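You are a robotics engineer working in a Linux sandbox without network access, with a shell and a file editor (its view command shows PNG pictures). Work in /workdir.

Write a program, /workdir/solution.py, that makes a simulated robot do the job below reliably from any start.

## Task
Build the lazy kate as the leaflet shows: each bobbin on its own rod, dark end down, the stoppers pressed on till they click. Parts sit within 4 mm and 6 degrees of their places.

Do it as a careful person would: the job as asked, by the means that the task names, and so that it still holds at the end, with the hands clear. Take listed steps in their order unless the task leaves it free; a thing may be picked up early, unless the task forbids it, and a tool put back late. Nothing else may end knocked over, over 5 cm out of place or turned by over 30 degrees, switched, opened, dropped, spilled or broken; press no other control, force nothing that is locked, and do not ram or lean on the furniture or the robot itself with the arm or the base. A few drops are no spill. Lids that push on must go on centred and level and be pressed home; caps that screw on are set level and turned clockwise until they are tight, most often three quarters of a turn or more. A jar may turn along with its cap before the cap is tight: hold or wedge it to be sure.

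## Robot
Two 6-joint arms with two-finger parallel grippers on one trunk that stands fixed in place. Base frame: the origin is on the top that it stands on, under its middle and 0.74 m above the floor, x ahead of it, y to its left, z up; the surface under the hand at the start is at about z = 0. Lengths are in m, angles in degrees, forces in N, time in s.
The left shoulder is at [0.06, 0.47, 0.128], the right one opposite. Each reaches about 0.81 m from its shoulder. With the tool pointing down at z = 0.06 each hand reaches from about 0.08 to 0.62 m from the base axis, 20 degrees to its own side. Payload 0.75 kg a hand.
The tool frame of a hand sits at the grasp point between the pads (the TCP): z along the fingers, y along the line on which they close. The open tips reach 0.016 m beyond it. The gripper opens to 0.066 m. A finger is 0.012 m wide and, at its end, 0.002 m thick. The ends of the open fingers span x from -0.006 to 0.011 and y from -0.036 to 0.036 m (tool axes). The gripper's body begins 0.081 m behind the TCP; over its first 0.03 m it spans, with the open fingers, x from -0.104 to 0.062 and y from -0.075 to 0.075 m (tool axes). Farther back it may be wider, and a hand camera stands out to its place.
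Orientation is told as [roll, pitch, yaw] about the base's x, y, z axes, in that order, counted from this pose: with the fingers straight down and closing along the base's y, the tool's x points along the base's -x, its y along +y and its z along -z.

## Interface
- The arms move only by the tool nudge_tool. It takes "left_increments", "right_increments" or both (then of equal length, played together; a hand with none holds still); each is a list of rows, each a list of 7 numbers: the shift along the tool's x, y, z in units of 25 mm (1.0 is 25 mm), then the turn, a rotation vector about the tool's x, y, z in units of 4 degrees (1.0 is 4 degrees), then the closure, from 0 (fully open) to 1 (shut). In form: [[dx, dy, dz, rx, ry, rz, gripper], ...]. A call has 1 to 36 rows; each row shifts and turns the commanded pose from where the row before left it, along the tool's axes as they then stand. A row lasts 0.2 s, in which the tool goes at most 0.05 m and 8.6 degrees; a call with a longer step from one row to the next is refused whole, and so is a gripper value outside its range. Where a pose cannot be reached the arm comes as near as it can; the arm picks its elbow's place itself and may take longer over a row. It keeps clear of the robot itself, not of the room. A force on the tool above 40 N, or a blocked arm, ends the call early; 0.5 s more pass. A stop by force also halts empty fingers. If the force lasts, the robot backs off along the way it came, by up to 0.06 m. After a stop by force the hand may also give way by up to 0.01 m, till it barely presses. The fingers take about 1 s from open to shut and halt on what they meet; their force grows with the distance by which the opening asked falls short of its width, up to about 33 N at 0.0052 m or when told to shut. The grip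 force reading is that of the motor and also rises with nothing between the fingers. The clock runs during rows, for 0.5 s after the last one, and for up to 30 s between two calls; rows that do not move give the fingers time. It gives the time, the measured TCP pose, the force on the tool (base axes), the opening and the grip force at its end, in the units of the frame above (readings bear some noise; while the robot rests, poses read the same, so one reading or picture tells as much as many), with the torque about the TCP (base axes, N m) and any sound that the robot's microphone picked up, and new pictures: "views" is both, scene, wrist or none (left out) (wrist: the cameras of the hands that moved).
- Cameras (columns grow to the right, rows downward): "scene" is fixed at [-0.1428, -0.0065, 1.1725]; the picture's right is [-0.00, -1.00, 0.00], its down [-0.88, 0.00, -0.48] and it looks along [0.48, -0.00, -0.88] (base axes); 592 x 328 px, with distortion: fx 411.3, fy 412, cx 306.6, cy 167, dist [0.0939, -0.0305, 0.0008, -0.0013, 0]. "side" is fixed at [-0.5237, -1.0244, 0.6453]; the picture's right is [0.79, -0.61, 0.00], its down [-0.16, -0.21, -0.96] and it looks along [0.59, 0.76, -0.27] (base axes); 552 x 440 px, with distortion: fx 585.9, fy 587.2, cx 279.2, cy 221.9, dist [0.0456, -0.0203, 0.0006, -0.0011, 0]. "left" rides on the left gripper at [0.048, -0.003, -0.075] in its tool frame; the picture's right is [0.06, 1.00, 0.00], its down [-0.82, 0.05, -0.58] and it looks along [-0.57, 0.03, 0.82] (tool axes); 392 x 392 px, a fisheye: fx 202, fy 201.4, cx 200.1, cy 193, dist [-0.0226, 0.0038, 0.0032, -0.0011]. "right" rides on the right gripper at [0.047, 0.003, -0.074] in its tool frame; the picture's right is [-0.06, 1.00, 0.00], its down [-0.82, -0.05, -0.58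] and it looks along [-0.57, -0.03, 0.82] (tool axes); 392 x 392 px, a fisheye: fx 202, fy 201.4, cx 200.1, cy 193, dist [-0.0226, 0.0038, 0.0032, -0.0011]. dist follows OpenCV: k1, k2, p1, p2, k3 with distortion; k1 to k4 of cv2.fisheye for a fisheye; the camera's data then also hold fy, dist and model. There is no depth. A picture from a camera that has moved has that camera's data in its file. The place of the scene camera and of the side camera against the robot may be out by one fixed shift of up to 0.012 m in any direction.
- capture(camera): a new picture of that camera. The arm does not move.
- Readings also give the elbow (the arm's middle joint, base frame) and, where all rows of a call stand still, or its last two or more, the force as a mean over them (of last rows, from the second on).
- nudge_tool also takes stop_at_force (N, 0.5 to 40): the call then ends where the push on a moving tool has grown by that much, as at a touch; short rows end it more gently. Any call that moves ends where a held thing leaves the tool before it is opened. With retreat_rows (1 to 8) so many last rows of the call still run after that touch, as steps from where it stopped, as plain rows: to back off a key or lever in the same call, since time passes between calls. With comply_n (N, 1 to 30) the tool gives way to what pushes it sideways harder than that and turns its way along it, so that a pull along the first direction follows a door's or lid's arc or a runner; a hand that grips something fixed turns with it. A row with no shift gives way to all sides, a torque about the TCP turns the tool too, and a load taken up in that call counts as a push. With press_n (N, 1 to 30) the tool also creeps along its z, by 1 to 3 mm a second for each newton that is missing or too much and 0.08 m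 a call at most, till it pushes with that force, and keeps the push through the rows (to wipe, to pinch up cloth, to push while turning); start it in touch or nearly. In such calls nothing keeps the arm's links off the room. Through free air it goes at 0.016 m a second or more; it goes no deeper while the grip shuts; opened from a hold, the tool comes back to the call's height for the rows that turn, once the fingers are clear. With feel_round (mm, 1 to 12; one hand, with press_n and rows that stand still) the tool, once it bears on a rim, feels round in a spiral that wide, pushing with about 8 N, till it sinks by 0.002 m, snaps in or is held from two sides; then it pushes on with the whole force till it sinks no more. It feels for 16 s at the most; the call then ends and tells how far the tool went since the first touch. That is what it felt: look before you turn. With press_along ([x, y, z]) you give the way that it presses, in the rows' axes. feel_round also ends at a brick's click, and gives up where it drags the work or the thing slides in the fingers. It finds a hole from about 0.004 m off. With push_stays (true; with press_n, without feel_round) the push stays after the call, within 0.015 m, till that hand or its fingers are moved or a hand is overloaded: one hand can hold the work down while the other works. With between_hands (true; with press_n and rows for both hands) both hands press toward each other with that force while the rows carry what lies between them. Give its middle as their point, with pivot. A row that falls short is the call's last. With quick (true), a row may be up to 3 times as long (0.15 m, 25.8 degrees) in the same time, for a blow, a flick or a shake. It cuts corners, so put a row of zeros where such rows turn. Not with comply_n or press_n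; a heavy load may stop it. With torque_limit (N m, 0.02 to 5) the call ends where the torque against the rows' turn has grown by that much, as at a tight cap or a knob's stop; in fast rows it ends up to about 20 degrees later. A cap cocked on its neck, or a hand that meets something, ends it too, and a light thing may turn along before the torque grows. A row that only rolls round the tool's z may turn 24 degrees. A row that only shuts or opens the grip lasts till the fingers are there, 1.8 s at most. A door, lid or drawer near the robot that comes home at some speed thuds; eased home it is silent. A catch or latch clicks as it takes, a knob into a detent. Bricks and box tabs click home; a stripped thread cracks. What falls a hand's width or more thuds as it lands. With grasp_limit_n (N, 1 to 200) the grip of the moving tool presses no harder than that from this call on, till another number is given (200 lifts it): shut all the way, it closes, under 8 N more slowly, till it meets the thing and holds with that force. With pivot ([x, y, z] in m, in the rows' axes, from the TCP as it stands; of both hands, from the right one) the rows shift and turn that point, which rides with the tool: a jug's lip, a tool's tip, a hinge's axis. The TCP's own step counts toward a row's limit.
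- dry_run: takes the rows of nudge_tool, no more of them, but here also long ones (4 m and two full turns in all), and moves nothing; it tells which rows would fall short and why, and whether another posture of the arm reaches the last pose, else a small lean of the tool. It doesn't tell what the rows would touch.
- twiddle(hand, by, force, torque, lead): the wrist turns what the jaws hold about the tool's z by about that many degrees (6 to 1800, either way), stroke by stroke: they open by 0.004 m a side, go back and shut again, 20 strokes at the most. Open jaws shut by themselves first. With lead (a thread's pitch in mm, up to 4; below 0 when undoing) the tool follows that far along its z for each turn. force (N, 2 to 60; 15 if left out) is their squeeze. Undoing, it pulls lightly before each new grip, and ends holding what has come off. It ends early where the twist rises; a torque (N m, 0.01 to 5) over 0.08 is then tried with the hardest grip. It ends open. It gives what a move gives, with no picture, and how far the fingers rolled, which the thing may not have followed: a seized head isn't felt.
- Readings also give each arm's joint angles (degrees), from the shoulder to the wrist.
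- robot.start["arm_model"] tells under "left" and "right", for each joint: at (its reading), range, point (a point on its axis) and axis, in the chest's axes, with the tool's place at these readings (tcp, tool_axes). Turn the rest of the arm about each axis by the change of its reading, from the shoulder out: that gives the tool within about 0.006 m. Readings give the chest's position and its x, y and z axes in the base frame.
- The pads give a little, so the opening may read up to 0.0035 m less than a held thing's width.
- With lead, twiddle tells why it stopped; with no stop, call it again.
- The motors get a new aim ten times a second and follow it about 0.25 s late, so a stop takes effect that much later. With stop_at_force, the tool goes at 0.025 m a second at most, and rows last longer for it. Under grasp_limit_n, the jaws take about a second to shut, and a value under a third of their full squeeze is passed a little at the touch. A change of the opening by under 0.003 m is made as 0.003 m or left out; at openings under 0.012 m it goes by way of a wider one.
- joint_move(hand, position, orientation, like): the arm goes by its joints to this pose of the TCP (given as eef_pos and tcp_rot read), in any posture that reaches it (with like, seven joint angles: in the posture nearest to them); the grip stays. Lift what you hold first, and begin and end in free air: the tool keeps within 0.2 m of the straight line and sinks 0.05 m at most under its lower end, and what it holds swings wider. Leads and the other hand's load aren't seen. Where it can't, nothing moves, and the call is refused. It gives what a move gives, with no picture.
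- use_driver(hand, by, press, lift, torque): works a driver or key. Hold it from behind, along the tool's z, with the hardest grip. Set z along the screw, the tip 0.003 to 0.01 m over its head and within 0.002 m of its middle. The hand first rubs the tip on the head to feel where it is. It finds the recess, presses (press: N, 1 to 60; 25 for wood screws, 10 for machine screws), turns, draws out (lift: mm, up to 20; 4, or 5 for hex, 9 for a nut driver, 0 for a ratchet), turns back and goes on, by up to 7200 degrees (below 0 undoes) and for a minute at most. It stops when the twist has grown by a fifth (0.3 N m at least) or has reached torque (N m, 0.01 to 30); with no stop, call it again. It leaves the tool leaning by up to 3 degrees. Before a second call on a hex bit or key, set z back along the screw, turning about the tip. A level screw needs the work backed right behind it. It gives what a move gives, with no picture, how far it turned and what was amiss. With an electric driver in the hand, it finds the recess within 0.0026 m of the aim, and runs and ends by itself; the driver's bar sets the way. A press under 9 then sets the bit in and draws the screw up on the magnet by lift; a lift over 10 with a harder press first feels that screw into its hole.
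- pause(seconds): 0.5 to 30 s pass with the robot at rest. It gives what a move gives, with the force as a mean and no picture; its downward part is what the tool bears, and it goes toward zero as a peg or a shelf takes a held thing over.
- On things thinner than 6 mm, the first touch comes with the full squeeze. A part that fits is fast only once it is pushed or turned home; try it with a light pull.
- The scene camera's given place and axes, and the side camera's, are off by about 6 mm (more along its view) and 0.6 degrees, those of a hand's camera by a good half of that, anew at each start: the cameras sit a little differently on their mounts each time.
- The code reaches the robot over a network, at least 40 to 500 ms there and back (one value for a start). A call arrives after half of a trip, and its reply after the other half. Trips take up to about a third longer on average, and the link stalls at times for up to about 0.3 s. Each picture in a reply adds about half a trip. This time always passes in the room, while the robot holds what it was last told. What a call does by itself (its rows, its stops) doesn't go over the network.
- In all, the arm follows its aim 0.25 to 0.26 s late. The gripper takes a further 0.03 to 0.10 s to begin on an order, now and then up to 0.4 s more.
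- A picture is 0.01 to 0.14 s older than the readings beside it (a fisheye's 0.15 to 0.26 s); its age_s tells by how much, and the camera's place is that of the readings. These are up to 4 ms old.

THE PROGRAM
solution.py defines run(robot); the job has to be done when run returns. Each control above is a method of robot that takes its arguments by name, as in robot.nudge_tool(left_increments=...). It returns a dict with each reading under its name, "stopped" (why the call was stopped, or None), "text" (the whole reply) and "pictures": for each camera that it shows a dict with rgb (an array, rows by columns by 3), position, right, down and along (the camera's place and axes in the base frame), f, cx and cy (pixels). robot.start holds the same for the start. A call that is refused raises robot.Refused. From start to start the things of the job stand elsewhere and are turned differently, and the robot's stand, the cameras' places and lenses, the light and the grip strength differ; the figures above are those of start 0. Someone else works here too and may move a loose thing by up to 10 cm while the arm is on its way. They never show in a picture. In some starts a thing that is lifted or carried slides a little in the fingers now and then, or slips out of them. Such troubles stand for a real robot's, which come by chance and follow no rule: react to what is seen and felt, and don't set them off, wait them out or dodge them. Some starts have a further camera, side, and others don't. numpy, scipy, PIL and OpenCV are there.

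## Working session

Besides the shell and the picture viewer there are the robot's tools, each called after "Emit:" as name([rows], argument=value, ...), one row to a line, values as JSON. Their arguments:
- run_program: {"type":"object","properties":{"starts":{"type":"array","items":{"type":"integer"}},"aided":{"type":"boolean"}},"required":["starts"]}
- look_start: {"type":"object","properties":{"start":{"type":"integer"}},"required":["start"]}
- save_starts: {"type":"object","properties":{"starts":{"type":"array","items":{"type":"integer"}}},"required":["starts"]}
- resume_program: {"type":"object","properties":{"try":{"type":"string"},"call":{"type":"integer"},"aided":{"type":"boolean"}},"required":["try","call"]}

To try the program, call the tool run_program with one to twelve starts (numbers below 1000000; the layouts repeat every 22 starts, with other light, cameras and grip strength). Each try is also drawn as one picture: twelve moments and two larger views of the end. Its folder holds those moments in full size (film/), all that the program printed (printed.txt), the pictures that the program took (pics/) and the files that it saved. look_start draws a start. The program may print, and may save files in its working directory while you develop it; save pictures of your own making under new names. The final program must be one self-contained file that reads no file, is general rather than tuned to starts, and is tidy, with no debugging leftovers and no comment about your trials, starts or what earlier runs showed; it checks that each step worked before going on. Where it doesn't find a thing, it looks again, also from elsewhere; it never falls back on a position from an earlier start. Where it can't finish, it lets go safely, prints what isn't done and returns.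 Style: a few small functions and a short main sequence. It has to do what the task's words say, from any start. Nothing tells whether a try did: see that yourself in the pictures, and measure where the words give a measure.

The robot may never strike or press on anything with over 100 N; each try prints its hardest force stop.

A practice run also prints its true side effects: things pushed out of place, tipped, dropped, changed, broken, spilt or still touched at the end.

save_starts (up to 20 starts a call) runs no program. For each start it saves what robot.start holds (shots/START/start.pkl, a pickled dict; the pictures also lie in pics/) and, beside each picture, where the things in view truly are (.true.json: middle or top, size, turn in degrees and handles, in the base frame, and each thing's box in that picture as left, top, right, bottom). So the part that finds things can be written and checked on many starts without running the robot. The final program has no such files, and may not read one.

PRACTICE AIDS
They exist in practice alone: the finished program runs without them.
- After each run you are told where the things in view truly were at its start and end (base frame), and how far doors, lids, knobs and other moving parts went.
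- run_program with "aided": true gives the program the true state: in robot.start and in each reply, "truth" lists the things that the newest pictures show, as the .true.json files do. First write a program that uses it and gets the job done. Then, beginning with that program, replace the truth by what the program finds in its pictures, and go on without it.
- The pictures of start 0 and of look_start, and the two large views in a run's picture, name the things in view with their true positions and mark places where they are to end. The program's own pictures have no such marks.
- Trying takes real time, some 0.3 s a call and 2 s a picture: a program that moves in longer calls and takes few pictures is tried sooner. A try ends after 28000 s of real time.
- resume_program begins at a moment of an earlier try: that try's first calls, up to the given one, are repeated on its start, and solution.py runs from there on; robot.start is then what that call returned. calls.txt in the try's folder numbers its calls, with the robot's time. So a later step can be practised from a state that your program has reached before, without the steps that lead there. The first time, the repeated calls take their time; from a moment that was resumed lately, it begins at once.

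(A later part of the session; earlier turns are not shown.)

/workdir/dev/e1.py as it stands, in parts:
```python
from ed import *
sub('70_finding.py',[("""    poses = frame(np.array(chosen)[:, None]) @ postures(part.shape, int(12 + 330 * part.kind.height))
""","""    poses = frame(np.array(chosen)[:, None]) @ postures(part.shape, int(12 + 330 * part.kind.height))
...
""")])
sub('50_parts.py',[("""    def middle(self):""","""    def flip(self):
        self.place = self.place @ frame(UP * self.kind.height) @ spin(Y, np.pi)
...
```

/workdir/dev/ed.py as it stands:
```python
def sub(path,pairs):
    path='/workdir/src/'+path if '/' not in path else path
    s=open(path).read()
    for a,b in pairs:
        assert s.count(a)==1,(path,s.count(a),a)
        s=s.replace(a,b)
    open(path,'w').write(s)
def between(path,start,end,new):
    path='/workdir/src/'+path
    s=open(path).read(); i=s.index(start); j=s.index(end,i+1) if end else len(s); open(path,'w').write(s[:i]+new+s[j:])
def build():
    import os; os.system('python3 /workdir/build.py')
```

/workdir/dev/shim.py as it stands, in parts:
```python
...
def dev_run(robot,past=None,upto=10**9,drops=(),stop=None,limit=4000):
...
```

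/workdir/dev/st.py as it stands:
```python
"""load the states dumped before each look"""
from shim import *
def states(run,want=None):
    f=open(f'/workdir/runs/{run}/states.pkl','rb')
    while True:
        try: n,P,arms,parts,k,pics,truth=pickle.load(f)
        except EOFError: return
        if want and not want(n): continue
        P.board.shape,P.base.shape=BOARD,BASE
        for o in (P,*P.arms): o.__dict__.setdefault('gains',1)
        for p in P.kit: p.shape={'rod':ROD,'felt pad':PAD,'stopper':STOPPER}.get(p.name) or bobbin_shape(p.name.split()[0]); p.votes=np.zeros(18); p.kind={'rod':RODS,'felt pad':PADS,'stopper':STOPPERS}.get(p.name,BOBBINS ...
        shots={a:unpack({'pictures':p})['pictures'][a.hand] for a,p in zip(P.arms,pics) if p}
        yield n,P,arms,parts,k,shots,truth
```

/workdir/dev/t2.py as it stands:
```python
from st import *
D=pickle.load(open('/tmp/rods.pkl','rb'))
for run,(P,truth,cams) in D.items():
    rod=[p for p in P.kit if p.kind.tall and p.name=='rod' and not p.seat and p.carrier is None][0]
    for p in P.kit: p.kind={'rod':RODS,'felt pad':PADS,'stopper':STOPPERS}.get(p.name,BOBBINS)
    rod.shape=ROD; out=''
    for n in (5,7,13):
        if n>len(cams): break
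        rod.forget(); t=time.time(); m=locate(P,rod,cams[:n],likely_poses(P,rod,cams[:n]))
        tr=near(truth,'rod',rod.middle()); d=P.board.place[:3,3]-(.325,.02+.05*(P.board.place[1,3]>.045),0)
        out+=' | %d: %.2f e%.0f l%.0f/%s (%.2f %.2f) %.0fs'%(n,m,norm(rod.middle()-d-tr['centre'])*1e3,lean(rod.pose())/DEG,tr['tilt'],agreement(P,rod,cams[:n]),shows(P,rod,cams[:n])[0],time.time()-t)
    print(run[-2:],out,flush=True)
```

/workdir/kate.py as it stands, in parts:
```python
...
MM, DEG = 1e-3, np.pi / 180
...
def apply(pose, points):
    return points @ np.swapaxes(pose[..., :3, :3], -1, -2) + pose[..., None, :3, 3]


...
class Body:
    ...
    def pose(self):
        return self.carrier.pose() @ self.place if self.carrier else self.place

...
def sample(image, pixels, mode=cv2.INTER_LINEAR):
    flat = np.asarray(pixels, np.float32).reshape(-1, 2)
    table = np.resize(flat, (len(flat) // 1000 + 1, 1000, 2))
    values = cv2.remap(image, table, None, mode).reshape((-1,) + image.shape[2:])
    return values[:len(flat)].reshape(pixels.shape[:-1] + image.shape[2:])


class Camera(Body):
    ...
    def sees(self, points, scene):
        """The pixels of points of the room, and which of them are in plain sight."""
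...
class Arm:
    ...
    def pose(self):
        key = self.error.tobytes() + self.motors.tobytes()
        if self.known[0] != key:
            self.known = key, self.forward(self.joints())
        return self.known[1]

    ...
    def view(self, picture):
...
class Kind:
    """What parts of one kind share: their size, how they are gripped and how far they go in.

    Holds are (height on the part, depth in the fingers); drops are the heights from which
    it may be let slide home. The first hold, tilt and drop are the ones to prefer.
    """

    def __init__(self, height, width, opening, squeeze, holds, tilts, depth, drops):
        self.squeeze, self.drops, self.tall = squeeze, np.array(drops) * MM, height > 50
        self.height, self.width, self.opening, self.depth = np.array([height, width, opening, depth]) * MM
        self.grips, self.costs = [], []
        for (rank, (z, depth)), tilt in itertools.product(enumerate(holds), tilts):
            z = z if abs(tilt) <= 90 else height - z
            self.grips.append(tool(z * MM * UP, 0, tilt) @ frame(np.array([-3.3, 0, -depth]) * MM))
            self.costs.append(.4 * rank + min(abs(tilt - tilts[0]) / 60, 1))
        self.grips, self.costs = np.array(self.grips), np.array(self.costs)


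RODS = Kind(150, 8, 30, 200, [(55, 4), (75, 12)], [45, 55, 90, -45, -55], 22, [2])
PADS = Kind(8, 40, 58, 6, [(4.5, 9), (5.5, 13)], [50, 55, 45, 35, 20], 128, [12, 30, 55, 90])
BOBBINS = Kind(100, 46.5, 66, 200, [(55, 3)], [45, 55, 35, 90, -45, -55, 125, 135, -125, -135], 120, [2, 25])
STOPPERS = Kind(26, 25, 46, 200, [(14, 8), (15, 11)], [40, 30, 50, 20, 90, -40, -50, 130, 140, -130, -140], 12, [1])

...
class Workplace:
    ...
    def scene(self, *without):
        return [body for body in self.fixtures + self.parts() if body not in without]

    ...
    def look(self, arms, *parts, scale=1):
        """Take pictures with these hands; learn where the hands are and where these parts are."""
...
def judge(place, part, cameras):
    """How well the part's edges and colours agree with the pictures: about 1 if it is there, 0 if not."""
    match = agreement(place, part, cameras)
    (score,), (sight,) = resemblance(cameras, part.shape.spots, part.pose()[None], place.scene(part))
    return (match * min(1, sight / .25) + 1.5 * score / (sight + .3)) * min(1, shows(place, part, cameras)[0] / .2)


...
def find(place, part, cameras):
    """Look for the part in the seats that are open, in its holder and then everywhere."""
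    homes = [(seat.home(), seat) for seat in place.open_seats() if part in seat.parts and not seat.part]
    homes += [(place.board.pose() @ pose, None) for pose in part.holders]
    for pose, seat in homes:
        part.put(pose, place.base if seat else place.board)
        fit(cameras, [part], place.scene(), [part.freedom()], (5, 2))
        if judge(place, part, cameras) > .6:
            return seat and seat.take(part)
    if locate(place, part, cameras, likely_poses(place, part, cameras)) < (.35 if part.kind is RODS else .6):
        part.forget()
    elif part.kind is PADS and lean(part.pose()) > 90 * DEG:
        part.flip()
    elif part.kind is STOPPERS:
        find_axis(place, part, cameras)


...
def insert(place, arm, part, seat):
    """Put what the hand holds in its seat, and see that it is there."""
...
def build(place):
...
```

```bash
cd /workdir/dev; cat > t4.py <<'E'
from st import *
np.set_printoptions(precision=2)
cols=[]; 
A=dict(K.COLOURS); alts=[A['steel'],(-.95,.02,.13,.5,.08,.08),(-.9,.02,.12,.5,.09,.09)]
res=[]
for run in ('024_start66','024_start67','024_start70','024_start72','024_start73','020_start57','020_start58','020_start62'):
    cnt=0
    for n,P,arms,parts,k,shots,truth in states(run,lambda n:n<110 and n%3==0):
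        if not parts or parts[0].name!='rod': continue
        cnt+=1
        if cnt>6: break
        Arm.camera=lambda a:a.view(shots[a]); cams=P.look(arms,*parts,**k); rod=parts[0]; row=[]
        for alt in alts:
            K.COLOURS['steel']=alt
            for c in cams: c.__dict__.pop('likeness',None)
            row.append(judge(P,rod,cams))
        K.COLOURS['steel']=alts[0]; res.append(row)
        for c in cams:
            px,seen=c.sees(apply(rod.pose(),np.array([[0,0,z] for z in np.arange(.03,.15,.01)])),P.scene(rod)); cols+=list(sample(c.colours,px)[seen])
print(np.percentile(cols,[10,50,90],axis=0)); print(len(res),np.percentile(res,[0,10,50],axis=0))
E
export OMP_NUM_THREADS=1; ulimit -v 3000000; sed -i 's/^D=pickle/if os.environ.get("COL"): K.COLOURS.update(eval(os.environ["COL"]))\nD=pickle/' t2.py; COL="{'steel':(-.95,.02,.13,.5,.08,.08)}" timeout 300 python3 t2.py & timeout 500 python3 t4.py; wait
```

```text
66  | 5: 0.70 e3 l68/71 (0.65 0.39) 4s
67  | 5: 0.35 e10 l97/106 (0.35 0.25) 3s | 7: 0.44 e2 l106/106 (0.44 0.33) 4s | 13: 0.60 e2 l106/106 (0.46 0.37) 8s
[[-1.32 -0.    0.01]
 [-0.81  0.03  0.06]
 [-0.41  0.09  0.2 ]]
38 [[0.5  0.41 0.44]
 [0.66 0.58 0.61]
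 [0.84 0.75 0.77]]
72  | 5: 0.02 e440 l158/0 (0.21 0.12) 4s | 7: 0.57 e1 l105/106 (0.53 0.48) 4s | 13: 0.18 e57 l59/106 (0.22 0.50) 7s
73  | 5: 0.64 e3 l92/91 (0.70 0.16) 3s
70  | 5: 0.02 e490 l158/0 (0.24 0.13) 3s | 7: -0.04 e494 l149/0 (0.06 0.12) 4s | 13: -0.07 e547 l119/0 (0.03 0.05) 7s
```

```bash
cd /workdir/dev; cat > e2.py <<'E'
from ed import *
sub('70_finding.py',[("< (.35 if part.kind is RODS else .6):","< part.kind.proof:")])
sub('50_parts.py',[("""The first hold, tilt and drop are the ones to prefer.
""","""The first hold, tilt and drop are the ones to prefer.
    Proof is how well the pictures must agree with it, for a search to count it as found.
"""),
("tilts, depth, drops):\n        self.squeeze, self.drops, self.tall = squeeze, np.array(drops) * MM, height > 50","tilts, depth, drops, proof):\n        self.squeeze, self.drops, self.proof, self.tall = squeeze, np.array(drops) * MM, proof, height > 50"),
("22, [2])","22, [2], .3)"),("[12, 30, 55, 90])","[12, 30, 55, 90], .8)"),("120, [2, 25])","120, [2, 25], .6)"),("12, [1])","12, [1], .6)")])
build()
E
python3 e2.py; cd ..; cat > solution.py <<'E'
import os, sys, shutil; sys.path.insert(0,'/workdir/dev')
from shim import dev_run
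shutil.copy('/workdir/kate.py','kate_used.py')
S=int(os.getcwd().split('start')[-1])
def run(robot): dev_run(robot,drops=('bobbin','stopper') if S in (88,89,94,102) else (),limit=2600)
E
python3 -c "import kate"; df -h /workdir | tail -1
```

```text
/dev/vda        252G   13G   69G  16% /
```

Emit:
run_program(starts=[82,104,76,81,71,86,95,84,88,89,94,102], aided=true)

```text
start 82: the program ran to its end; ended at 1358 s after 612 calls; force stops 1, the hardest at 51 N; side effects: none; picture: runs/025_start82/film.png
truly, at the start (base frame, m): steel rod middle [0.365, 0.205, 0.088], turned -90.0 degrees; felt brake pad middle [0.275, 0.19, 0.021], turned -90.0 degrees; spinning bobbin middle [0.372, -0.347, 0.05], turned 138.0 degrees; steel rod middle [0.365, 0.26, 0.088], turned -90.0 degrees; felt brake pad middle [0.275, 0.258, 0.021], turned -90.0 degrees; spinning bobbin middle [0.228, -0.237, 0.059], turned 30.0 degrees; steel rod middle [0.365, 0.315, 0.088], turned -90.0 degrees; felt brake pad middle [0.275, 0.326, 0.021], turned -90.0 degrees; spinning bobbin middle [0.47, 0.075, 0.054], turned 128.0 degrees; wooden stopper middle [0.149, 0.083, 0.013], turned 155.0 degrees; wooden stopper middle [0.136, -0.08, 0.013], turned 135.0 degrees; wooden stopper middle [0.158, -0.023, 0.013], turned 90.0 degrees; napkin basket middle [0.32, -0.61, 0.025], turned -90.0 degrees; leaflet middle [0.519, 0.02, 0.473], turned -89.0 degrees; lazy kate base middle [0.325, 0.02, 0.024], turned -90.0 degrees; lazy kate board middle [0.325, 0.02, 0.016], turned -90.0 degrees
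truly, at the end (base frame, m): steel rod middle [0.326, -0.065, 0.092], turned -169.0 degrees; felt brake pad middle [0.326, -0.065, 0.043], turned -92.0 degrees; spinning bobbin middle [0.325, 0.106, 0.097], turned -139.0 degrees; steel rod middle [0.326, 0.02, 0.092], turned 178.0 degrees; felt brake pad middle [0.326, 0.021, 0.043], turned -102.0 degrees; spinning bobbin middle [0.325, 0.021, 0.097], turned -62.0 degrees; steel rod middle [0.325, 0.106, 0.092], turned -45.0 degrees; felt brake pad middle [0.325, 0.105, 0.043], turned -78.0 degrees; spinning bobbin middle [0.326, -0.064, 0.097], turned 61.0 degrees; wooden stopper middle [0.326, -0.065, 0.168], turned 135.0 degrees; wooden stopper middle [0.326, 0.02, 0.168], turned 176.0 degrees; wooden stopper middle [0.325, 0.106, 0.168], turned 37.0 degrees; napkin basket middle [0.32, -0.61, 0.025], turned -90.0 degrees; yellow t-shirt middle [0.324, 0.684, 0.039], its own corners (two of the hem, then the upper outer ends) [[0.265, 0.678, 0.006], [0.306, 0.683, 0.005], [0.361, 0.586, 0.005], [0.278, 0.76, 0.005]], the middle of its top edge [0.417, 0.677, 0.005], 20% lying open; shirt basket middle [0.32, 0.682, 0.025], turned -90.0 degrees; lazy kate board middle [0.325, 0.02, 0.016], turned -90.0 degrees
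Trying again, as the right arm was stopped: stopped in row 1 (right hand): the force on the tool passed its limit at 51 N (the readings are from after the stop); the commanded pose is now the measured one.
The lazy kate is built.

start 104: the program ran to its end; ended at 1506 s after 602 calls; force stops 0; side effects: none; picture: runs/025_start104/film.png
truly, at the start (base frame, m): steel rod middle [0.365, 0.205, 0.088], turned -90.0 degrees; felt brake pad middle [0.275, 0.19, 0.021], turned -90.0 degrees; spinning bobbin middle [0.372, -0.347, 0.05], turned 138.0 degrees; steel rod middle [0.365, 0.26, 0.088], turned -90.0 degrees; felt brake pad middle [0.275, 0.258, 0.021], turned -90.0 degrees; spinning bobbin middle [0.228, -0.237, 0.059], turned 30.0 degrees; steel rod middle [0.365, 0.315, 0.088], turned -90.0 degrees; felt brake pad middle [0.275, 0.326, 0.021], turned -90.0 degrees; spinning bobbin middle [0.47, 0.075, 0.054], turned 128.0 degrees; wooden stopper middle [0.149, 0.083, 0.013], turned 155.0 degrees; wooden stopper middle [0.136, -0.08, 0.013], turned 135.0 degrees; wooden stopper middle [0.158, -0.023, 0.013], turned 90.0 degrees; napkin basket middle [0.32, -0.61, 0.025], turned -90.0 degrees; leaflet middle [0.519, 0.02, 0.473], turned -89.0 degrees; lazy kate board middle [0.325, 0.02, 0.016], turned -90.0 degrees; lazy kate base middle [0.325, 0.02, 0.024], turned -90.0 degrees
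truly, at the end (base frame, m): steel rod middle [0.325, -0.065, 0.092], turned -141.0 degrees; felt brake pad middle [0.326, 0.019, 0.043], turned 14.0 degrees; spinning bobbin middle [0.326, 0.105, 0.097], turned -49.0 degrees; steel rod middle [0.325, 0.02, 0.092], turned -179.0 degrees; felt brake pad middle [0.325, 0.105, 0.043], turned 12.0 degrees; spinning bobbin middle [0.326, 0.02, 0.097], turned 17.0 degrees; steel rod middle [0.325, 0.105, 0.092], turned -42.0 degrees; felt brake pad middle [0.326, -0.065, 0.043], turned 21.0 degrees; spinning bobbin middle [0.324, -0.066, 0.097], turned -167.0 degrees; wooden stopper middle [0.325, -0.065, 0.168], turned 134.0 degrees; wooden stopper middle [0.325, 0.02, 0.168], turned 174.0 degrees; wooden stopper middle [0.325, 0.105, 0.168], turned 44.0 degrees; napkin basket middle [0.32, -0.61, 0.025], turned -90.0 degrees; yellow t-shirt middle [0.324, 0.684, 0.039], its own corners (two of the hem, then the upper outer ends) [[0.265, 0.678, 0.006], [0.306, 0.683, 0.005], [0.361, 0.586, 0.005], [0.278, 0.76, 0.005]], the middle of its top edge [0.417, 0.677, 0.005], 20% lying open; shirt basket middle [0.32, 0.682, 0.025], turned -90.0 degrees; lazy kate board middle [0.325, 0.02, 0.016], turned -90.0 degrees
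truly, parts that move: label printer lid turns from 0 (shut) to 100 (open) degrees: -0 at the start, -0 to -0 on the way, -0 at the end
The lazy kate is built.

start 76: the program ran to its end; ended at 1409 s after 549 calls; force stops 0; side effects: none; picture: runs/025_start76/film.png
truly, at the start (base frame, m): steel rod middle [0.365, 0.255, 0.088], turned -90.0 degrees; felt brake pad middle [0.275, 0.24, 0.021], turned -90.0 degrees; spinning bobbin middle [0.383, -0.299, 0.054], turned 124.0 degrees; steel rod middle [0.365, 0.31, 0.088], turned -90.0 degrees; felt brake pad middle [0.275, 0.308, 0.021], turned -90.0 degrees; spinning bobbin middle [0.229, -0.13, 0.059], turned 70.0 degrees; steel rod middle [0.365, 0.365, 0.088], turned -90.0 degrees; felt brake pad middle [0.275, 0.376, 0.021], turned -90.0 degrees; spinning bobbin middle [0.471, -0.012, 0.054], turned 8.0 degrees; wooden stopper middle [0.151, 0.136, 0.012], turned -156.0 degrees; wooden stopper middle [0.118, 0.048, 0.013], turned -155.0 degrees; wooden stopper middle [0.245, -0.049, 0.022], turned -81.0 degrees; napkin basket middle [0.32, -0.56, 0.025], turned -90.0 degrees; leaflet middle [0.519, 0.062, 0.473], turned -89.0 degrees
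truly, at the end (base frame, m): steel rod middle [0.325, -0.015, 0.092], turned -141.0 degrees; felt brake pad middle [0.325, 0.069, 0.043], turned -82.0 degrees; spinning bobbin middle [0.324, 0.156, 0.097], turned -29.0 degrees; steel rod middle [0.325, 0.07, 0.092], turned 161.0 degrees; felt brake pad middle [0.325, 0.156, 0.043], turned 150.0 degrees; spinning bobbin middle [0.324, 0.07, 0.097], turned 110.0 degrees; steel rod middle [0.324, 0.156, 0.092], turned -45.0 degrees; felt brake pad middle [0.325, -0.015, 0.043], turned 12.0 degrees; spinning bobbin middle [0.324, -0.016, 0.097], turned 78.0 degrees; wooden stopper middle [0.324, 0.156, 0.168], turned -7.0 degrees; wooden stopper middle [0.325, 0.07, 0.168], turned -136.0 degrees; wooden stopper middle [0.325, -0.015, 0.168], turned -102.0 degrees; napkin basket middle [0.32, -0.56, 0.025], turned -90.0 degrees; lazy kate base middle [0.325, 0.07, 0.024], turned -90.0 degrees; lazy kate board middle [0.325, 0.07, 0.016], turned -90.0 degrees; yellow t-shirt middle [0.324, 0.734, 0.039], its own corners (two of the hem, then the upper outer ends) [[0.265, 0.728, 0.006], [0.306, 0.733, 0.005], [0.361, 0.636, 0.005], [0.278, 0.81, 0.005]], the middle of its top edge [0.417, 0.727, 0.005], 20% lying open
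The lazy kate is built.

start 81: the program ran to its end; ended at 1325 s after 565 calls; force stops 0; side effects: none; picture: runs/025_start81/film.png
truly, at the start (base frame, m): steel rod middle [0.365, 0.255, 0.088], turned -90.0 degrees; felt brake pad middle [0.275, 0.24, 0.021], turned -90.0 degrees; spinning bobbin middle [0.422, -0.221, 0.059], turned -2.0 degrees; steel rod middle [0.365, 0.31, 0.088], turned -90.0 degrees; felt brake pad middle [0.275, 0.308, 0.021], turned -90.0 degrees; spinning bobbin middle [0.246, -0.148, 0.059], turned 16.0 degrees; steel rod middle [0.365, 0.365, 0.088], turned -90.0 degrees; felt brake pad middle [0.275, 0.376, 0.021], turned -90.0 degrees; spinning bobbin middle [0.419, -0.138, 0.059], turned -33.0 degrees; wooden stopper middle [0.137, 0.147, 0.013], turned 91.0 degrees; wooden stopper middle [0.143, -0.01, 0.013], turned -141.0 degrees; wooden stopper middle [0.335, -0.143, 0.022], turned 20.0 degrees; napkin basket middle [0.32, -0.56, 0.025], turned -90.0 degrees; snap tube middle [0.77, 0.515, 0.326], turned -153.0 degrees; leaflet middle [0.531, 0.055, 0.473], turned -91.0 degrees; yellow t-shirt middle [0.324, 0.734, 0.039], its own corners (two of the hem, then the upper outer ends) [[0.265, 0.728, 0.006], [0.306, 0.733, 0.005], [0.361, 0.636, 0.005], [0.278, 0.81, 0.005]], the middle of its top edge [0.417, 0.727, 0.005], 20% lying open
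truly, at the end (base frame, m): steel rod middle [0.325, -0.015, 0.092], turned -144.0 degrees; felt brake pad middle [0.325, 0.069, 0.043], turned -72.0 degrees; spinning bobbin middle [0.326, 0.154, 0.097], turned -162.0 degrees; steel rod middle [0.325, 0.07, 0.092], turned 158.0 degrees; felt brake pad middle [0.325, 0.155, 0.043], turned 147.0 degrees; spinning bobbin middle [0.326, 0.069, 0.097], turned 75.0 degrees; steel rod middle [0.325, 0.155, 0.092], turned -50.0 degrees; felt brake pad middle [0.326, -0.015, 0.043], turned 22.0 degrees; spinning bobbin middle [0.325, -0.015, 0.097], turned 52.0 degrees; wooden stopper middle [0.325, 0.155, 0.168], turned -95.0 degrees; wooden stopper middle [0.325, 0.07, 0.168], turned -101.0 degrees; wooden stopper middle [0.325, -0.015, 0.168], turned 30.0 degrees; napkin basket middle [0.32, -0.56, 0.025], turned -90.0 degrees; lazy kate board middle [0.325, 0.07, 0.016], turned -90.0 degrees; lazy kate base middle [0.325, 0.07, 0.024], turned -90.0 degrees; yellow t-shirt middle [0.324, 0.734, 0.039], its own corners (two of the hem, then the upper outer ends) [[0.265, 0.728, 0.006], [0.306, 0.733, 0.005], [0.361, 0.636, 0.005], [0.278, 0.81, 0.005]], the middle of its top edge [0.417, 0.727, 0.005], 20% lying open
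The lazy kate is built.

start 71: the program ran to its end; ended at 1232 s after 552 calls; force stops 0; side effects: none; picture: runs/025_start71/film.png
truly, at the start (base frame, m): steel rod middle [0.365, 0.255, 0.088], turned -90.0 degrees; felt brake pad middle [0.275, 0.24, 0.021], turned -90.0 degrees; spinning bobbin middle [0.401, -0.339, 0.026], turned -12.0 degrees; steel rod middle [0.365, 0.31, 0.088], turned -90.0 degrees; felt brake pad middle [0.275, 0.308, 0.021], turned -90.0 degrees; spinning bobbin middle [0.288, -0.122, 0.059], turned -69.0 degrees; steel rod middle [0.365, 0.365, 0.088], turned -90.0 degrees; felt brake pad middle [0.275, 0.376, 0.021], turned -90.0 degrees; spinning bobbin middle [0.436, 0.02, 0.059], turned -102.0 degrees; wooden stopper middle [0.16, 0.15, 0.013], turned -19.0 degrees; wooden stopper middle [0.213, 0.079, 0.022], turned -54.0 degrees; wooden stopper middle [0.152, -0.072, 0.013], turned 21.0 degrees; napkin basket middle [0.32, -0.56, 0.025], turned -90.0 degrees; leaflet middle [0.519, 0.065, 0.473], turned -89.0 degrees; lazy kate base middle [0.325, 0.07, 0.024], turned -90.0 degrees; lazy kate board middle [0.325, 0.07, 0.016], turned -90.0 degrees
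truly, at the end (base frame, m): steel rod middle [0.325, -0.015, 0.092], turned -141.0 degrees; felt brake pad middle [0.325, -0.015, 0.043], turned -102.0 degrees; spinning bobbin middle [0.326, 0.154, 0.097], turned -54.0 degrees; steel rod middle [0.325, 0.07, 0.092], turned -180.0 degrees; felt brake pad middle [0.325, 0.071, 0.043], turned -101.0 degrees; spinning bobbin middle [0.325, 0.071, 0.097], turned -29.0 degrees; steel rod middle [0.325, 0.155, 0.092], turned -41.0 degrees; felt brake pad middle [0.326, 0.155, 0.043], turned 33.0 degrees; spinning bobbin middle [0.325, -0.015, 0.097], turned 172.0 degrees; wooden stopper middle [0.325, -0.015, 0.168], turned -41.0 degrees; wooden stopper middle [0.325, 0.155, 0.168], turned -34.0 degrees; wooden stopper middle [0.325, 0.07, 0.168], turned 43.0 degrees; napkin basket middle [0.32, -0.56, 0.025], turned -90.0 degrees; lazy kate board middle [0.325, 0.07, 0.016], turned -90.0 degrees; lazy kate base middle [0.325, 0.07, 0.024], turned -90.0 degrees; yellow t-shirt middle [0.324, 0.734, 0.039], its own corners (two of the hem, then the upper outer ends) [[0.265, 0.728, 0.006], [0.306, 0.733, 0.005], [0.361, 0.636, 0.005], [0.278, 0.81, 0.005]], the middle of its top edge [0.417, 0.727, 0.005], 20% lying open
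The lazy kate is built.

start 86: the program ran to its end; ended at 2010 s after 815 calls; force stops 0; side effects: none; picture: runs/025_start86/film.png
truly, at the start (base frame, m): steel rod middle [0.365, 0.255, 0.088], turned -90.0 degrees; felt brake pad middle [0.275, 0.24, 0.021], turned -90.0 degrees; spinning bobbin middle [0.452, -0.178, 0.058], turned 86.0 degrees; steel rod middle [0.365, 0.31, 0.088], turned -90.0 degrees; felt brake pad middle [0.275, 0.308, 0.021], turned -90.0 degrees; spinning bobbin middle [0.144, -0.172, 0.026], turned -77.0 degrees; steel rod middle [0.365, 0.365, 0.088], turned -90.0 degrees; felt brake pad middle [0.275, 0.376, 0.021], turned -90.0 degrees; spinning bobbin middle [0.436, 0.063, 0.059], turned -29.0 degrees; wooden stopper middle [0.177, 0.157, 0.013], turned -3.0 degrees; wooden stopper middle [0.148, -0.007, 0.013], turned -154.0 degrees; wooden stopper middle [0.347, -0.153, 0.022], turned 171.0 degrees; napkin basket middle [0.32, -0.56, 0.025], turned -90.0 degrees; leaflet middle [0.526, 0.093, 0.473], turned -90.0 degrees; lazy kate base middle [0.325, 0.07, 0.024], turned -90.0 degrees; lazy kate board middle [0.325, 0.07, 0.016], turned -90.0 degrees
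truly, at the end (base frame, m): steel rod middle [0.325, -0.015, 0.092], turned 178.0 degrees; felt brake pad middle [0.275, 0.24, 0.021], turned -90.0 degrees; spinning bobbin middle [0.452, -0.178, 0.058], turned 87.0 degrees; steel rod middle [0.325, 0.07, 0.092], turned -134.0 degrees; felt brake pad middle [0.275, 0.308, 0.021], turned -90.0 degrees; spinning bobbin middle [0.144, -0.172, 0.026], turned -77.0 degrees; steel rod middle [0.325, 0.155, 0.092], turned -61.0 degrees; felt brake pad middle [0.179, 0.36, 0.004], turned -107.0 degrees; spinning bobbin middle [0.102, 0.226, 0.05], turned 27.0 degrees; wooden stopper middle [0.177, 0.157, 0.013], turned -3.0 degrees; wooden stopper middle [0.148, -0.007, 0.013], turned -154.0 degrees; wooden stopper middle [0.347, -0.153, 0.022], turned 171.0 degrees; napkin basket middle [0.32, -0.56, 0.025], turned -90.0 degrees; leaflet middle [0.526, 0.093, 0.473], turned -90.0 degrees; lazy kate base middle [0.325, 0.07, 0.024], turned -90.0 degrees; lazy kate board middle [0.325, 0.07, 0.016], turned -90.0 degrees
Trying again, as the felt pad does not go in.
Trying again, as the left arm finds no free way.
Trying again, as the felt pad is not between the fingers.
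Trying again, as the felt pad is not between the fingers.
Trying again, as the felt pad is not between the fingers.
Trying again, as the felt pad is not between the fingers.
Trying again, as the felt pad is not between the fingers.
Trying again, as the felt pad is not between the fingers.
Trying again, as the felt pad is not between the fingers.
Trying again, as the felt pad is not between the fingers.
Trying again, as the felt pad is not between the fingers.
Trying again, as the felt pad is not between the fingers.
Trying again, as the felt pad is not between the fingers.
Trying again, as the felt pad is not between the fingers.
Not done: the right felt pad, the middle felt pad, the left felt pad, the middle grey bobbin, the right teal bobbin, the left orange bobbin, the right stopper, the middle stopper, the left stopper.

start 95: the program did not end by itself; ended at 12 s after 5 calls; force stops 0; side effects: none; picture: runs/025_start95/film.png
truly, at the start (base frame, m): steel rod middle [0.365, 0.255, 0.088], turned -90.0 degrees; felt brake pad middle [0.275, 0.24, 0.021], turned -90.0 degrees; spinning bobbin middle [0.399, -0.316, 0.05], turned 101.0 degrees; steel rod middle [0.365, 0.31, 0.088], turned -90.0 degrees; felt brake pad middle [0.275, 0.308, 0.021], turned -90.0 degrees; spinning bobbin middle [0.238, -0.106, 0.059], turned 82.0 degrees; steel rod middle [0.365, 0.365, 0.088], turned -90.0 degrees; felt brake pad middle [0.275, 0.376, 0.021], turned -90.0 degrees; spinning bobbin middle [0.415, -0.046, 0.059], turned -170.0 degrees; wooden stopper middle [0.126, 0.143, 0.013], turned 131.0 degrees; wooden stopper middle [0.246, -0.043, 0.022], turned 43.0 degrees; wooden stopper middle [0.129, -0.013, 0.013], turned 94.0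 degrees; napkin basket middle [0.32, -0.56, 0.025], turned -90.0 degrees; lazy kate base middle [0.325, 0.07, 0.024], turned -90.0 degrees; lazy kate board middle [0.325, 0.07, 0.016], turned -90.0 degrees; leaflet middle [0.529, 0.051, 0.473], turned -89.0 degrees
truly, at the end (base frame, m): steel rod middle [0.365, 0.255, 0.088], turned -90.0 degrees; felt brake pad middle [0.275, 0.24, 0.021], turned -90.0 degrees; spinning bobbin middle [0.399, -0.316, 0.05], turned 101.0 degrees; steel rod middle [0.365, 0.31, 0.088], turned -90.0 degrees; felt brake pad middle [0.275, 0.308, 0.021], turned -90.0 degrees; spinning bobbin middle [0.238, -0.106, 0.059], turned 82.0 degrees; steel rod middle [0.365, 0.365, 0.088], turned -90.0 degrees; felt brake pad middle [0.275, 0.376, 0.021], turned -90.0 degrees; spinning bobbin middle [0.415, -0.046, 0.059], turned -170.0 degrees; wooden stopper middle [0.126, 0.143, 0.013], turned 131.0 degrees; wooden stopper middle [0.246, -0.043, 0.022], turned 43.0 degrees; wooden stopper middle [0.129, -0.013, 0.013], turned 94.0 degrees; napkin basket middle [0.32, -0.56, 0.025], turned -90.0 degrees; lazy kate base middle [0.325, 0.07, 0.024], turned -90.0 degrees; lazy kate board middle [0.325, 0.07, 0.016], turned -90.0 degrees; yellow t-shirt middle [0.324, 0.734, 0.039], its own corners (two of the hem, then the upper outer ends) [[0.265, 0.728, 0.006], [0.306, 0.733, 0.005], [0.361, 0.636, 0.005], [0.278, 0.81, 0.005]], the middle of its top edge [0.417, 0.727, 0.005], 20% lying open

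start 84: the program ran to its end; ended at 1309 s after 565 calls; force stops 0; side effects: none; picture: runs/025_start84/film.png
truly, at the start (base frame, m): steel rod middle [0.365, 0.255, 0.088], turned -90.0 degrees; felt brake pad middle [0.275, 0.24, 0.021], turned -90.0 degrees; spinning bobbin middle [0.389, -0.189, 0.059], turned 87.0 degrees; steel rod middle [0.365, 0.31, 0.088], turned -90.0 degrees; felt brake pad middle [0.275, 0.308, 0.021], turned -90.0 degrees; spinning bobbin middle [0.13, -0.109, 0.05], turned 35.0 degrees; steel rod middle [0.365, 0.365, 0.088], turned -90.0 degrees; felt brake pad middle [0.275, 0.376, 0.021], turned -90.0 degrees; spinning bobbin middle [0.468, -0.106, 0.055], turned -129.0 degrees; wooden stopper middle [0.173, 0.127, 0.013], turned 126.0 degrees; wooden stopper middle [0.249, 0.032, 0.022], turned 83.0 degrees; wooden stopper middle [0.301, -0.106, 0.022], turned 52.0 degrees; napkin basket middle [0.32, -0.56, 0.025], turned -90.0 degrees; leaflet middle [0.531, 0.055, 0.473], turned -91.0 degrees; lazy kate base middle [0.325, 0.07, 0.024], turned -90.0 degrees; lazy kate board middle [0.325, 0.07, 0.016], turned -90.0 degrees
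truly, at the end (base frame, m): steel rod middle [0.325, -0.015, 0.092], turned -143.0 degrees; felt brake pad middle [0.325, 0.07, 0.043], turned 32.0 degrees; spinning bobbin middle [0.325, 0.154, 0.097], turned -132.0 degrees; steel rod middle [0.325, 0.07, 0.092], turned 179.0 degrees; felt brake pad middle [0.325, 0.155, 0.043], turned 9.0 degrees; spinning bobbin middle [0.324, 0.07, 0.097], turned 140.0 degrees; steel rod middle [0.325, 0.155, 0.092], turned -62.0 degrees; felt brake pad middle [0.326, -0.015, 0.043], turned 32.0 degrees; spinning bobbin middle [0.325, -0.014, 0.097], turned -167.0 degrees; wooden stopper middle [0.325, -0.015, 0.168], turned 105.0 degrees; wooden stopper middle [0.325, 0.07, 0.168], turned 104.0 degrees; wooden stopper middle [0.325, 0.155, 0.168], turned -30.0 degrees; napkin basket middle [0.32, -0.56, 0.025], turned -90.0 degrees; lazy kate board middle [0.325, 0.07, 0.016], turned -90.0 degrees; lazy kate base middle [0.325, 0.07, 0.024], turned -90.0 degrees; yellow t-shirt middle [0.324, 0.734, 0.039], its own corners (two of the hem, then the upper outer ends) [[0.265, 0.728, 0.006], [0.306, 0.733, 0.005], [0.361, 0.636, 0.005], [0.278, 0.81, 0.005]], the middle of its top edge [0.417, 0.727, 0.005], 20% lying open
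truly, parts that move: label printer lid turns from 0 (shut) to 100 (open) degrees: -0 at the start, -0 to -0 on the way, -0 at the end
The lazy kate is built.

start 88: the program ran to its end; ended at 1490 s after 575 calls; force stops 0; side effects: none; picture: runs/025_start88/film.png
truly, at the start (base frame, m): steel rod middle [0.365, 0.205, 0.088], turned -90.0 degrees; felt brake pad middle [0.275, 0.19, 0.021], turned -90.0 degrees; spinning bobbin middle [0.391, -0.256, 0.059], turned 178.0 degrees; steel rod middle [0.365, 0.26, 0.088], turned -90.0 degrees; felt brake pad middle [0.275, 0.258, 0.021], turned -90.0 degrees; spinning bobbin middle [0.233, -0.207, 0.059], turned 131.0 degrees; steel rod middle [0.365, 0.315, 0.088], turned -90.0 degrees; felt brake pad middle [0.275, 0.326, 0.021], turned -90.0 degrees; spinning bobbin middle [0.433, -0.123, 0.059], turned -177.0 degrees; wooden stopper middle [0.103, 0.077, 0.013], turned -178.0 degrees; wooden stopper middle [0.238, -0.106, 0.022], turned -93.0 degrees; wooden stopper middle [0.17, 0.029, 0.013], turned 54.0 degrees; napkin basket middle [0.32, -0.61, 0.025], turned -90.0 degrees; yellow t-shirt middle [0.324, 0.684, 0.039], its own corners (two of the hem, then the upper outer ends) [[0.265, 0.678, 0.006], [0.306, 0.683, 0.005], [0.361, 0.586, 0.005], [0.278, 0.76, 0.005]], the middle of its top edge [0.417, 0.677, 0.005], 20% lying open; shirt basket middle [0.32, 0.682, 0.025], turned -90.0 degrees
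truly, at the end (base frame, m): steel rod middle [0.325, -0.065, 0.092], turned -170.0 degrees; felt brake pad middle [0.325, -0.065, 0.043], turned -92.0 degrees; spinning bobbin middle [0.325, 0.105, 0.097], turned 71.0 degrees; steel rod middle [0.325, 0.02, 0.092], turned 179.0 degrees; felt brake pad middle [0.325, 0.02, 0.043], turned -103.0 degrees; spinning bobbin middle [0.326, 0.02, 0.097], turned -156.0 degrees; steel rod middle [0.325, 0.105, 0.092], turned 158.0 degrees; felt brake pad middle [0.326, 0.104, 0.043], turned 32.0 degrees; spinning bobbin middle [0.325, -0.064, 0.097], turned 33.0 degrees; wooden stopper middle [0.325, 0.105, 0.168], turned 121.0 degrees; wooden stopper middle [0.325, 0.02, 0.168], turned -103.0 degrees; wooden stopper middle [0.325, -0.065, 0.168], turned 6.0 degrees; napkin basket middle [0.32, -0.61, 0.025], turned -90.0 degrees; yellow t-shirt middle [0.324, 0.684, 0.039], its own corners (two of the hem, then the upper outer ends) [[0.265, 0.678, 0.006], [0.306, 0.683, 0.005], [0.361, 0.586, 0.005], [0.278, 0.76, 0.005]], the middle of its top edge [0.417, 0.677, 0.005], 20% lying open; shirt basket middle [0.32, 0.682, 0.025], turned -90.0 degrees; lazy kate board middle [0.325, 0.02, 0.016], turned -90.0 degrees
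Trying again, as INJECTED drop of bobbin.
Trying again, as INJECTED drop of stopper.
The lazy kate is built.

start 89: the program ran to its end; ended at 2606 s after 947 calls; force stops 0; side effects: kate knob1 on the floor; picture: runs/025_start89/film.png
truly, at the start (base frame, m): steel rod middle [0.365, 0.255, 0.088], turned -90.0 degrees; felt brake pad middle [0.275, 0.24, 0.021], turned -90.0 degrees; spinning bobbin middle [0.336, -0.258, 0.059], turned 51.0 degrees; steel rod middle [0.365, 0.31, 0.088], turned -90.0 degrees; felt brake pad middle [0.275, 0.308, 0.021], turned -90.0 degrees; spinning bobbin middle [0.223, -0.082, 0.059], turned 11.0 degrees; steel rod middle [0.365, 0.365, 0.088], turned -90.0 degrees; felt brake pad middle [0.275, 0.376, 0.021], turned -90.0 degrees; spinning bobbin middle [0.421, -0.085, 0.059], turned 88.0 degrees; wooden stopper middle [0.134, 0.159, 0.013], turned 68.0 degrees; wooden stopper middle [0.146, 0.035, 0.013], turned -14.0 degrees; wooden stopper middle [0.3, -0.106, 0.022], turned 107.0 degrees; napkin basket middle [0.32, -0.56, 0.025], turned -90.0 degrees; yellow t-shirt middle [0.324, 0.734, 0.039], its own corners (two of the hem, then the upper outer ends) [[0.265, 0.728, 0.006], [0.306, 0.733, 0.005], [0.361, 0.636, 0.005], [0.278, 0.81, 0.005]], the middle of its top edge [0.417, 0.727, 0.005], 20% lying open; shirt basket middle [0.32, 0.732, 0.025], turned -90.0 degrees; lazy kate board middle [0.325, 0.07, 0.016], turned -90.0 degrees
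truly, at the end (base frame, m): steel rod middle [0.325, -0.015, 0.092], turned 174.0 degrees; felt brake pad middle [0.325, -0.015, 0.043], turned 24.0 degrees; spinning bobbin middle [0.326, 0.154, 0.097], turned 137.0 degrees; steel rod middle [0.325, 0.07, 0.092], turned 158.0 degrees; felt brake pad middle [0.326, 0.07, 0.043], turned -102.0 degrees; spinning bobbin middle [0.326, 0.07, 0.097], turned 63.0 degrees; steel rod middle [0.325, 0.155, 0.092], turned 165.0 degrees; felt brake pad middle [0.326, 0.155, 0.043], turned 31.0 degrees; spinning bobbin middle [0.326, -0.015, 0.097], turned 143.0 degrees; wooden stopper middle [0.325, -0.015, 0.168], turned 37.0 degrees; wooden stopper middle [0.278, -0.216, -0.727], turned -103.0 degrees; wooden stopper middle [0.325, 0.07, 0.168], turned 85.0 degrees; napkin basket middle [0.32, -0.56, 0.025], turned -90.0 degrees; lazy kate board middle [0.325, 0.07, 0.016], turned -90.0 degrees; lazy kate base middle [0.325, 0.07, 0.024], turned -90.0 degrees; yellow t-shirt middle [0.324, 0.734, 0.039], its own corners (two of the hem, then the upper outer ends) [[0.265, 0.728, 0.006], [0.306, 0.733, 0.005], [0.361, 0.636, 0.005], [0.278, 0.81, 0.005]], the middle of its top edge [0.417, 0.727, 0.005], 20% lying open
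truly, parts that move: label printer lid turns from 0 (shut) to 100 (open) degrees: -0 at the start, -0 to -0 on the way, -0 at the end
Trying again, as INJECTED drop of bobbin.
Trying again, as INJECTED drop of stopper.
Trying again, as no part for the left stopper is found or can be reached.
Trying again, as no part for the left stopper is found or can be reached.
Trying again, as no part for the left stopper is found or can be reached.
Trying again, as no part for the left stopper is found or can be reached.
Trying again, as no part for the left stopper is found or can be reached.
Trying again, as no part for the left stopper is found or can be reached.
Trying again, as no part for the left stopper is found or can be reached.
Trying again, as no part for the left stopper is found or can be reached.
Trying again, as no part for the left stopper is found or can be reached.
Trying again, as no part for the left stopper is found or can be reached.
Trying again, as the stopper is not where it should be.
Trying again, as no part for the left stopper is found or can be reached.
Not done: the left stopper.

start 94: the program ran to its end; ended at 2584 s after 858 calls; force stops 0; side effects: none; picture: runs/025_start94/film.png
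truly, at the start (base frame, m): steel rod middle [0.365, 0.205, 0.088], turned -90.0 degrees; felt brake pad middle [0.275, 0.19, 0.021], turned -90.0 degrees; spinning bobbin middle [0.332, -0.373, 0.05], turned -143.0 degrees; steel rod middle [0.365, 0.26, 0.088], turned -90.0 degrees; felt brake pad middle [0.275, 0.258, 0.021], turned -90.0 degrees; spinning bobbin middle [0.233, -0.177, 0.059], turned -41.0 degrees; steel rod middle [0.365, 0.315, 0.088], turned -90.0 degrees; felt brake pad middle [0.275, 0.326, 0.021], turned -90.0 degrees; spinning bobbin middle [0.386, -0.19, 0.059], turned 61.0 degrees; wooden stopper middle [0.214, 0.105, 0.022], turned 121.0 degrees; wooden stopper middle [0.092, -0.069, 0.013], turned -154.0 degrees; wooden stopper middle [0.157, -0.006, 0.013], turned 8.0 degrees; napkin basket middle [0.32, -0.61, 0.025], turned -90.0 degrees; yellow t-shirt middle [0.324, 0.684, 0.039], its own corners (two of the hem, then the upper outer ends) [[0.265, 0.678, 0.006], [0.306, 0.683, 0.005], [0.361, 0.586, 0.005], [0.278, 0.76, 0.005]], the middle of its top edge [0.417, 0.677, 0.005], 20% lying open; shirt basket middle [0.32, 0.682, 0.025], turned -90.0 degrees
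truly, at the end (base frame, m): steel rod middle [0.325, -0.065, 0.092], turned -142.0 degrees; felt brake pad middle [0.325, -0.066, 0.043], turned -101.0 degrees; spinning bobbin middle [0.325, 0.105, 0.097], turned -54.0 degrees; steel rod middle [0.325, 0.02, 0.092], turned 170.0 degrees; felt brake pad middle [0.326, 0.02, 0.043], turned -101.0 degrees; spinning bobbin middle [0.562, 0.055, -0.009], turned 19.0 degrees; steel rod middle [0.325, 0.105, 0.092], turned 180.0 degrees; felt brake pad middle [0.325, 0.105, 0.043], turned 31.0 degrees; spinning bobbin middle [0.326, -0.064, 0.097], turned 58.0 degrees; wooden stopper middle [0.214, 0.105, 0.022], turned 121.0 degrees; wooden stopper middle [0.092, -0.069, 0.013], turned -154.0 degrees; wooden stopper middle [0.157, -0.006, 0.013], turned 8.0 degrees; napkin basket middle [0.32, -0.61, 0.025], turned -90.0 degrees; yellow t-shirt middle [0.324, 0.684, 0.039], its own corners (two of the hem, then the upper outer ends) [[0.265, 0.678, 0.006], [0.306, 0.683, 0.005], [0.361, 0.586, 0.005], [0.278, 0.76, 0.005]], the middle of its top edge [0.417, 0.677, 0.005], 20% lying open; shirt basket middle [0.32, 0.682, 0.025], turned -90.0 degrees; lazy kate board middle [0.325, 0.02, 0.016], turned -90.0 degrees
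Trying again, as the grey bobbin is not where it should be.
Trying again, as INJECTED drop of bobbin.
Trying again, as no part for the middle grey bobbin is found or can be reached.
Trying again, as no part for the middle grey bobbin is found or can be reached.
Trying again, as no part for the middle grey bobbin is found or can be reached.
Trying again, as no part for the middle grey bobbin is found or can be reached.
Trying again, as no part for the middle grey bobbin is found or can be reached.
Trying again, as no part for the middle grey bobbin is found or can be reached.
Trying again, as no part for the middle grey bobbin is found or can be reached.
Trying again, as no part for the middle grey bobbin is found or can be reached.
Trying again, as no part for the middle grey bobbin is found or can be reached.
Trying again, as no part for the middle grey bobbin is found or can be reached.
Trying again, as no part for the middle grey bobbin is found or can be reached.
Trying again, as no part for the middle grey bobbin is found or can be reached.
Not done: the middle grey bobbin, the right stopper, the middle stopper, the left stopper.

start 102: the program ran to its end; ended at 1094 s after 483 calls; force stops 0; side effects: none; picture: runs/025_start102/film.png
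truly, at the start (base frame, m): steel rod middle [0.365, 0.255, 0.088], turned -90.0 degrees; felt brake pad middle [0.275, 0.24, 0.021], turned -90.0 degrees; spinning bobbin middle [0.399, -0.224, 0.059], turned 35.0 degrees; steel rod middle [0.365, 0.31, 0.088], turned -90.0 degrees; felt brake pad middle [0.275, 0.308, 0.021], turned -90.0 degrees; spinning bobbin middle [0.282, -0.105, 0.059], turned 79.0 degrees; steel rod middle [0.365, 0.365, 0.088], turned -90.0 degrees; felt brake pad middle [0.275, 0.376, 0.021], turned -90.0 degrees; spinning bobbin middle [0.432, -0.102, 0.059], turned -117.0 degrees; wooden stopper middle [0.152, 0.118, 0.013], turned -120.0 degrees; wooden stopper middle [0.14, 0.021, 0.013], turned -17.0 degrees; wooden stopper middle [0.216, -0.042, 0.022], turned -156.0 degrees; napkin basket middle [0.32, -0.56, 0.025], turned -90.0 degrees; yellow t-shirt middle [0.324, 0.734, 0.039], its own corners (two of the hem, then the upper outer ends) [[0.265, 0.728, 0.006], [0.306, 0.733, 0.005], [0.361, 0.636, 0.005], [0.278, 0.81, 0.005]], the middle of its top edge [0.417, 0.727, 0.005], 20% lying open; shirt basket middle [0.32, 0.732, 0.025], turned -90.0 degrees; snap tube middle [0.77, 0.515, 0.326], turned -153.0 degrees
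truly, at the end (base frame, m): steel rod middle [0.325, -0.015, 0.092], turned -140.0 degrees; felt brake pad middle [0.325, -0.015, 0.043], turned -100.0 degrees; spinning bobbin middle [0.326, 0.154, 0.097], turned 88.0 degrees; steel rod middle [0.325, 0.07, 0.092], turned 180.0 degrees; felt brake pad middle [0.325, 0.07, 0.043], turned -102.0 degrees; spinning bobbin middle [0.325, 0.07, 0.097], turned 112.0 degrees; steel rod middle [0.326, 0.155, 0.092], turned -119.0 degrees; felt brake pad middle [0.325, 0.155, 0.043], turned 31.0 degrees; spinning bobbin middle [0.441, -0.009, 0.031], turned -73.0 degrees; wooden stopper middle [0.152, 0.118, 0.013], turned -120.0 degrees; wooden stopper middle [0.14, 0.021, 0.013], turned -17.0 degrees; wooden stopper middle [0.216, -0.042, 0.022], turned -156.0 degrees; napkin basket middle [0.32, -0.56, 0.025], turned -90.0 degrees; lazy kate base middle [0.325, 0.07, 0.024], turned -90.0 degrees; lazy kate board middle [0.325, 0.07, 0.016], turned -90.0 degrees; leaflet middle [0.527, 0.065, 0.473], turned -88.0 degrees
Trying again, as INJECTED drop of bobbin.
Trying again, as the right arm was stopped: stopped in row 10 (right hand): the held thing left the tool; the commanded pose is now the measured one.
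Trying again, as no part for the right teal bobbin is found or can be reached.
Trying again, as no part for the right teal bobbin is found or can be reached.
Trying again, as no part for the right teal bobbin is found or can be reached.
Trying again, as no part for the right teal bobbin is found or can be reached.
Trying again, as no part for the right teal bobbin is found or can be reached.
Trying again, as no part for the right teal bobbin is found or can be reached.
Trying again, as no part for the right teal bobbin is found or can be reached.
Trying again, as no part for the right teal bobbin is found or can be reached.
Trying again, as no part for the right teal bobbin is found or can be reached.
Trying again, as no part for the right teal bobbin is found or can be reached.
Trying again, as no part for the right teal bobbin is found or can be reached.
Trying again, as no part for the right teal bobbin is found or can be reached.
Not done: the right teal bobbin, the right stopper, the middle stopper, the left stopper.
```

```bash
cd /workdir; ls -la runs/025_start95; cat runs/025_start95/calls.txt | cut -c1-250; cat runs/025_start95/printed.txt runs/025_start95/spy.txt; grep -n "TROUBLE\|PICK\|INSERT\|PUT" runs/025_start86/spy.txt | head -24 | cut -c1-150
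```

```text
total 2656
drwxr-xr-x  5 agent agent    4096 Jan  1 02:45 .
drwxr-xr-x 88 agent agent    4096 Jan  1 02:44 ..
-rw-r--r--  1 agent agent      94 Jan  1  1970 calls.txt
drwxr-xr-x  2 agent agent    4096 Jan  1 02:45 film
-rw-r--r--  1 agent agent 1107761 Jan  1  1970 film.png
-rw-r--r--  1 agent agent   74664 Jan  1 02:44 kate_used.py
-rw-r--r--  1 agent agent 1498188 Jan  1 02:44 log.pkl
drwxr-xr-x  2 agent agent    4096 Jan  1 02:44 looks
drwxr-xr-x  2 agent agent    4096 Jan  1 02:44 pics
-rw-r--r--  1 agent agent       0 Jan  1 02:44 printed.txt
-rw-r--r--  1 agent agent     268 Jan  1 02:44 solution.py
-rw-r--r--  1 agent agent      32 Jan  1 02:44 spy.txt
-rw-r--r--  1 agent agent       0 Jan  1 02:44 states.pkl
1 1.0 s joint_move
2 1.9 s joint_move
3 7.8 s nudge_tool
4 12.0 s nudge_tool
5 12.1 s capture
[2 2s] board True [336.7  58.7]
19:[17 41s] PICK teal bobbin right [450.  66.  60.] grip 45 az 46 tilt 46 least 1
29:[27 88s] PUT teal bobbin [115. 229.  -1.] 0
36:[38 108s] PICK rod left [378. 258.  88.] grip 45 az 10 tilt 45 least 1
43:[49 142s] INSERT the right rod
52:[68 185s] PICK rod left [378. 313.  88.] grip 45 az 10 tilt 45 least 1
59:[79 217s] INSERT the middle rod
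74:[112 284s] PICK rod left [378. 368.  88.] grip 45 az -50 tilt 45 least 1
81:[123 316s] INSERT the left rod
92:[147 370s] PICK felt pad left [288. 378.  21.] grip 55 az -110 tilt 55 least 1
99:[158 412s] INSERT the right felt pad
244:[534 1250s] TROUBLE in insert the felt pad does not go in
245:[535 1253s] PUT felt pad [179. 369.   0.] 0
246:[535 1253s] TROUBLE in carry the left arm finds no free way
247:[536 1268s] PUT felt pad [188. 363.   0.] 0
258:[555 1320s] PICK felt pad left [288. 242.  21.] grip 50 az -110 tilt 50 least 1
266:[568 1361s] TROUBLE in pick the felt pad is not between the fingers
272:[577 1377s] PICK felt pad left [191. 362.   5.] grip 35 az -150 tilt 34 least 1
283:[590 1418s] TROUBLE in pick the felt pad is not between the fingers
289:[599 1435s] PICK felt pad left [288. 310.  21.] grip 50 az -90 tilt 50 least 1
297:[612 1476s] TROUBLE in pick the felt pad is not between the fingers
303:[621 1491s] PICK felt pad left [288. 242.  21.] grip 55 az -110 tilt 55 least 1
311:[634 1533s] TROUBLE in pick the felt pad is not between the fingers
317:[643 1548s] PICK felt pad left [191. 362.   4.] grip 35 az -160 tilt 36 least 1
328:[656 1590s] TROUBLE in pick the felt pad is not between the fingers
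```

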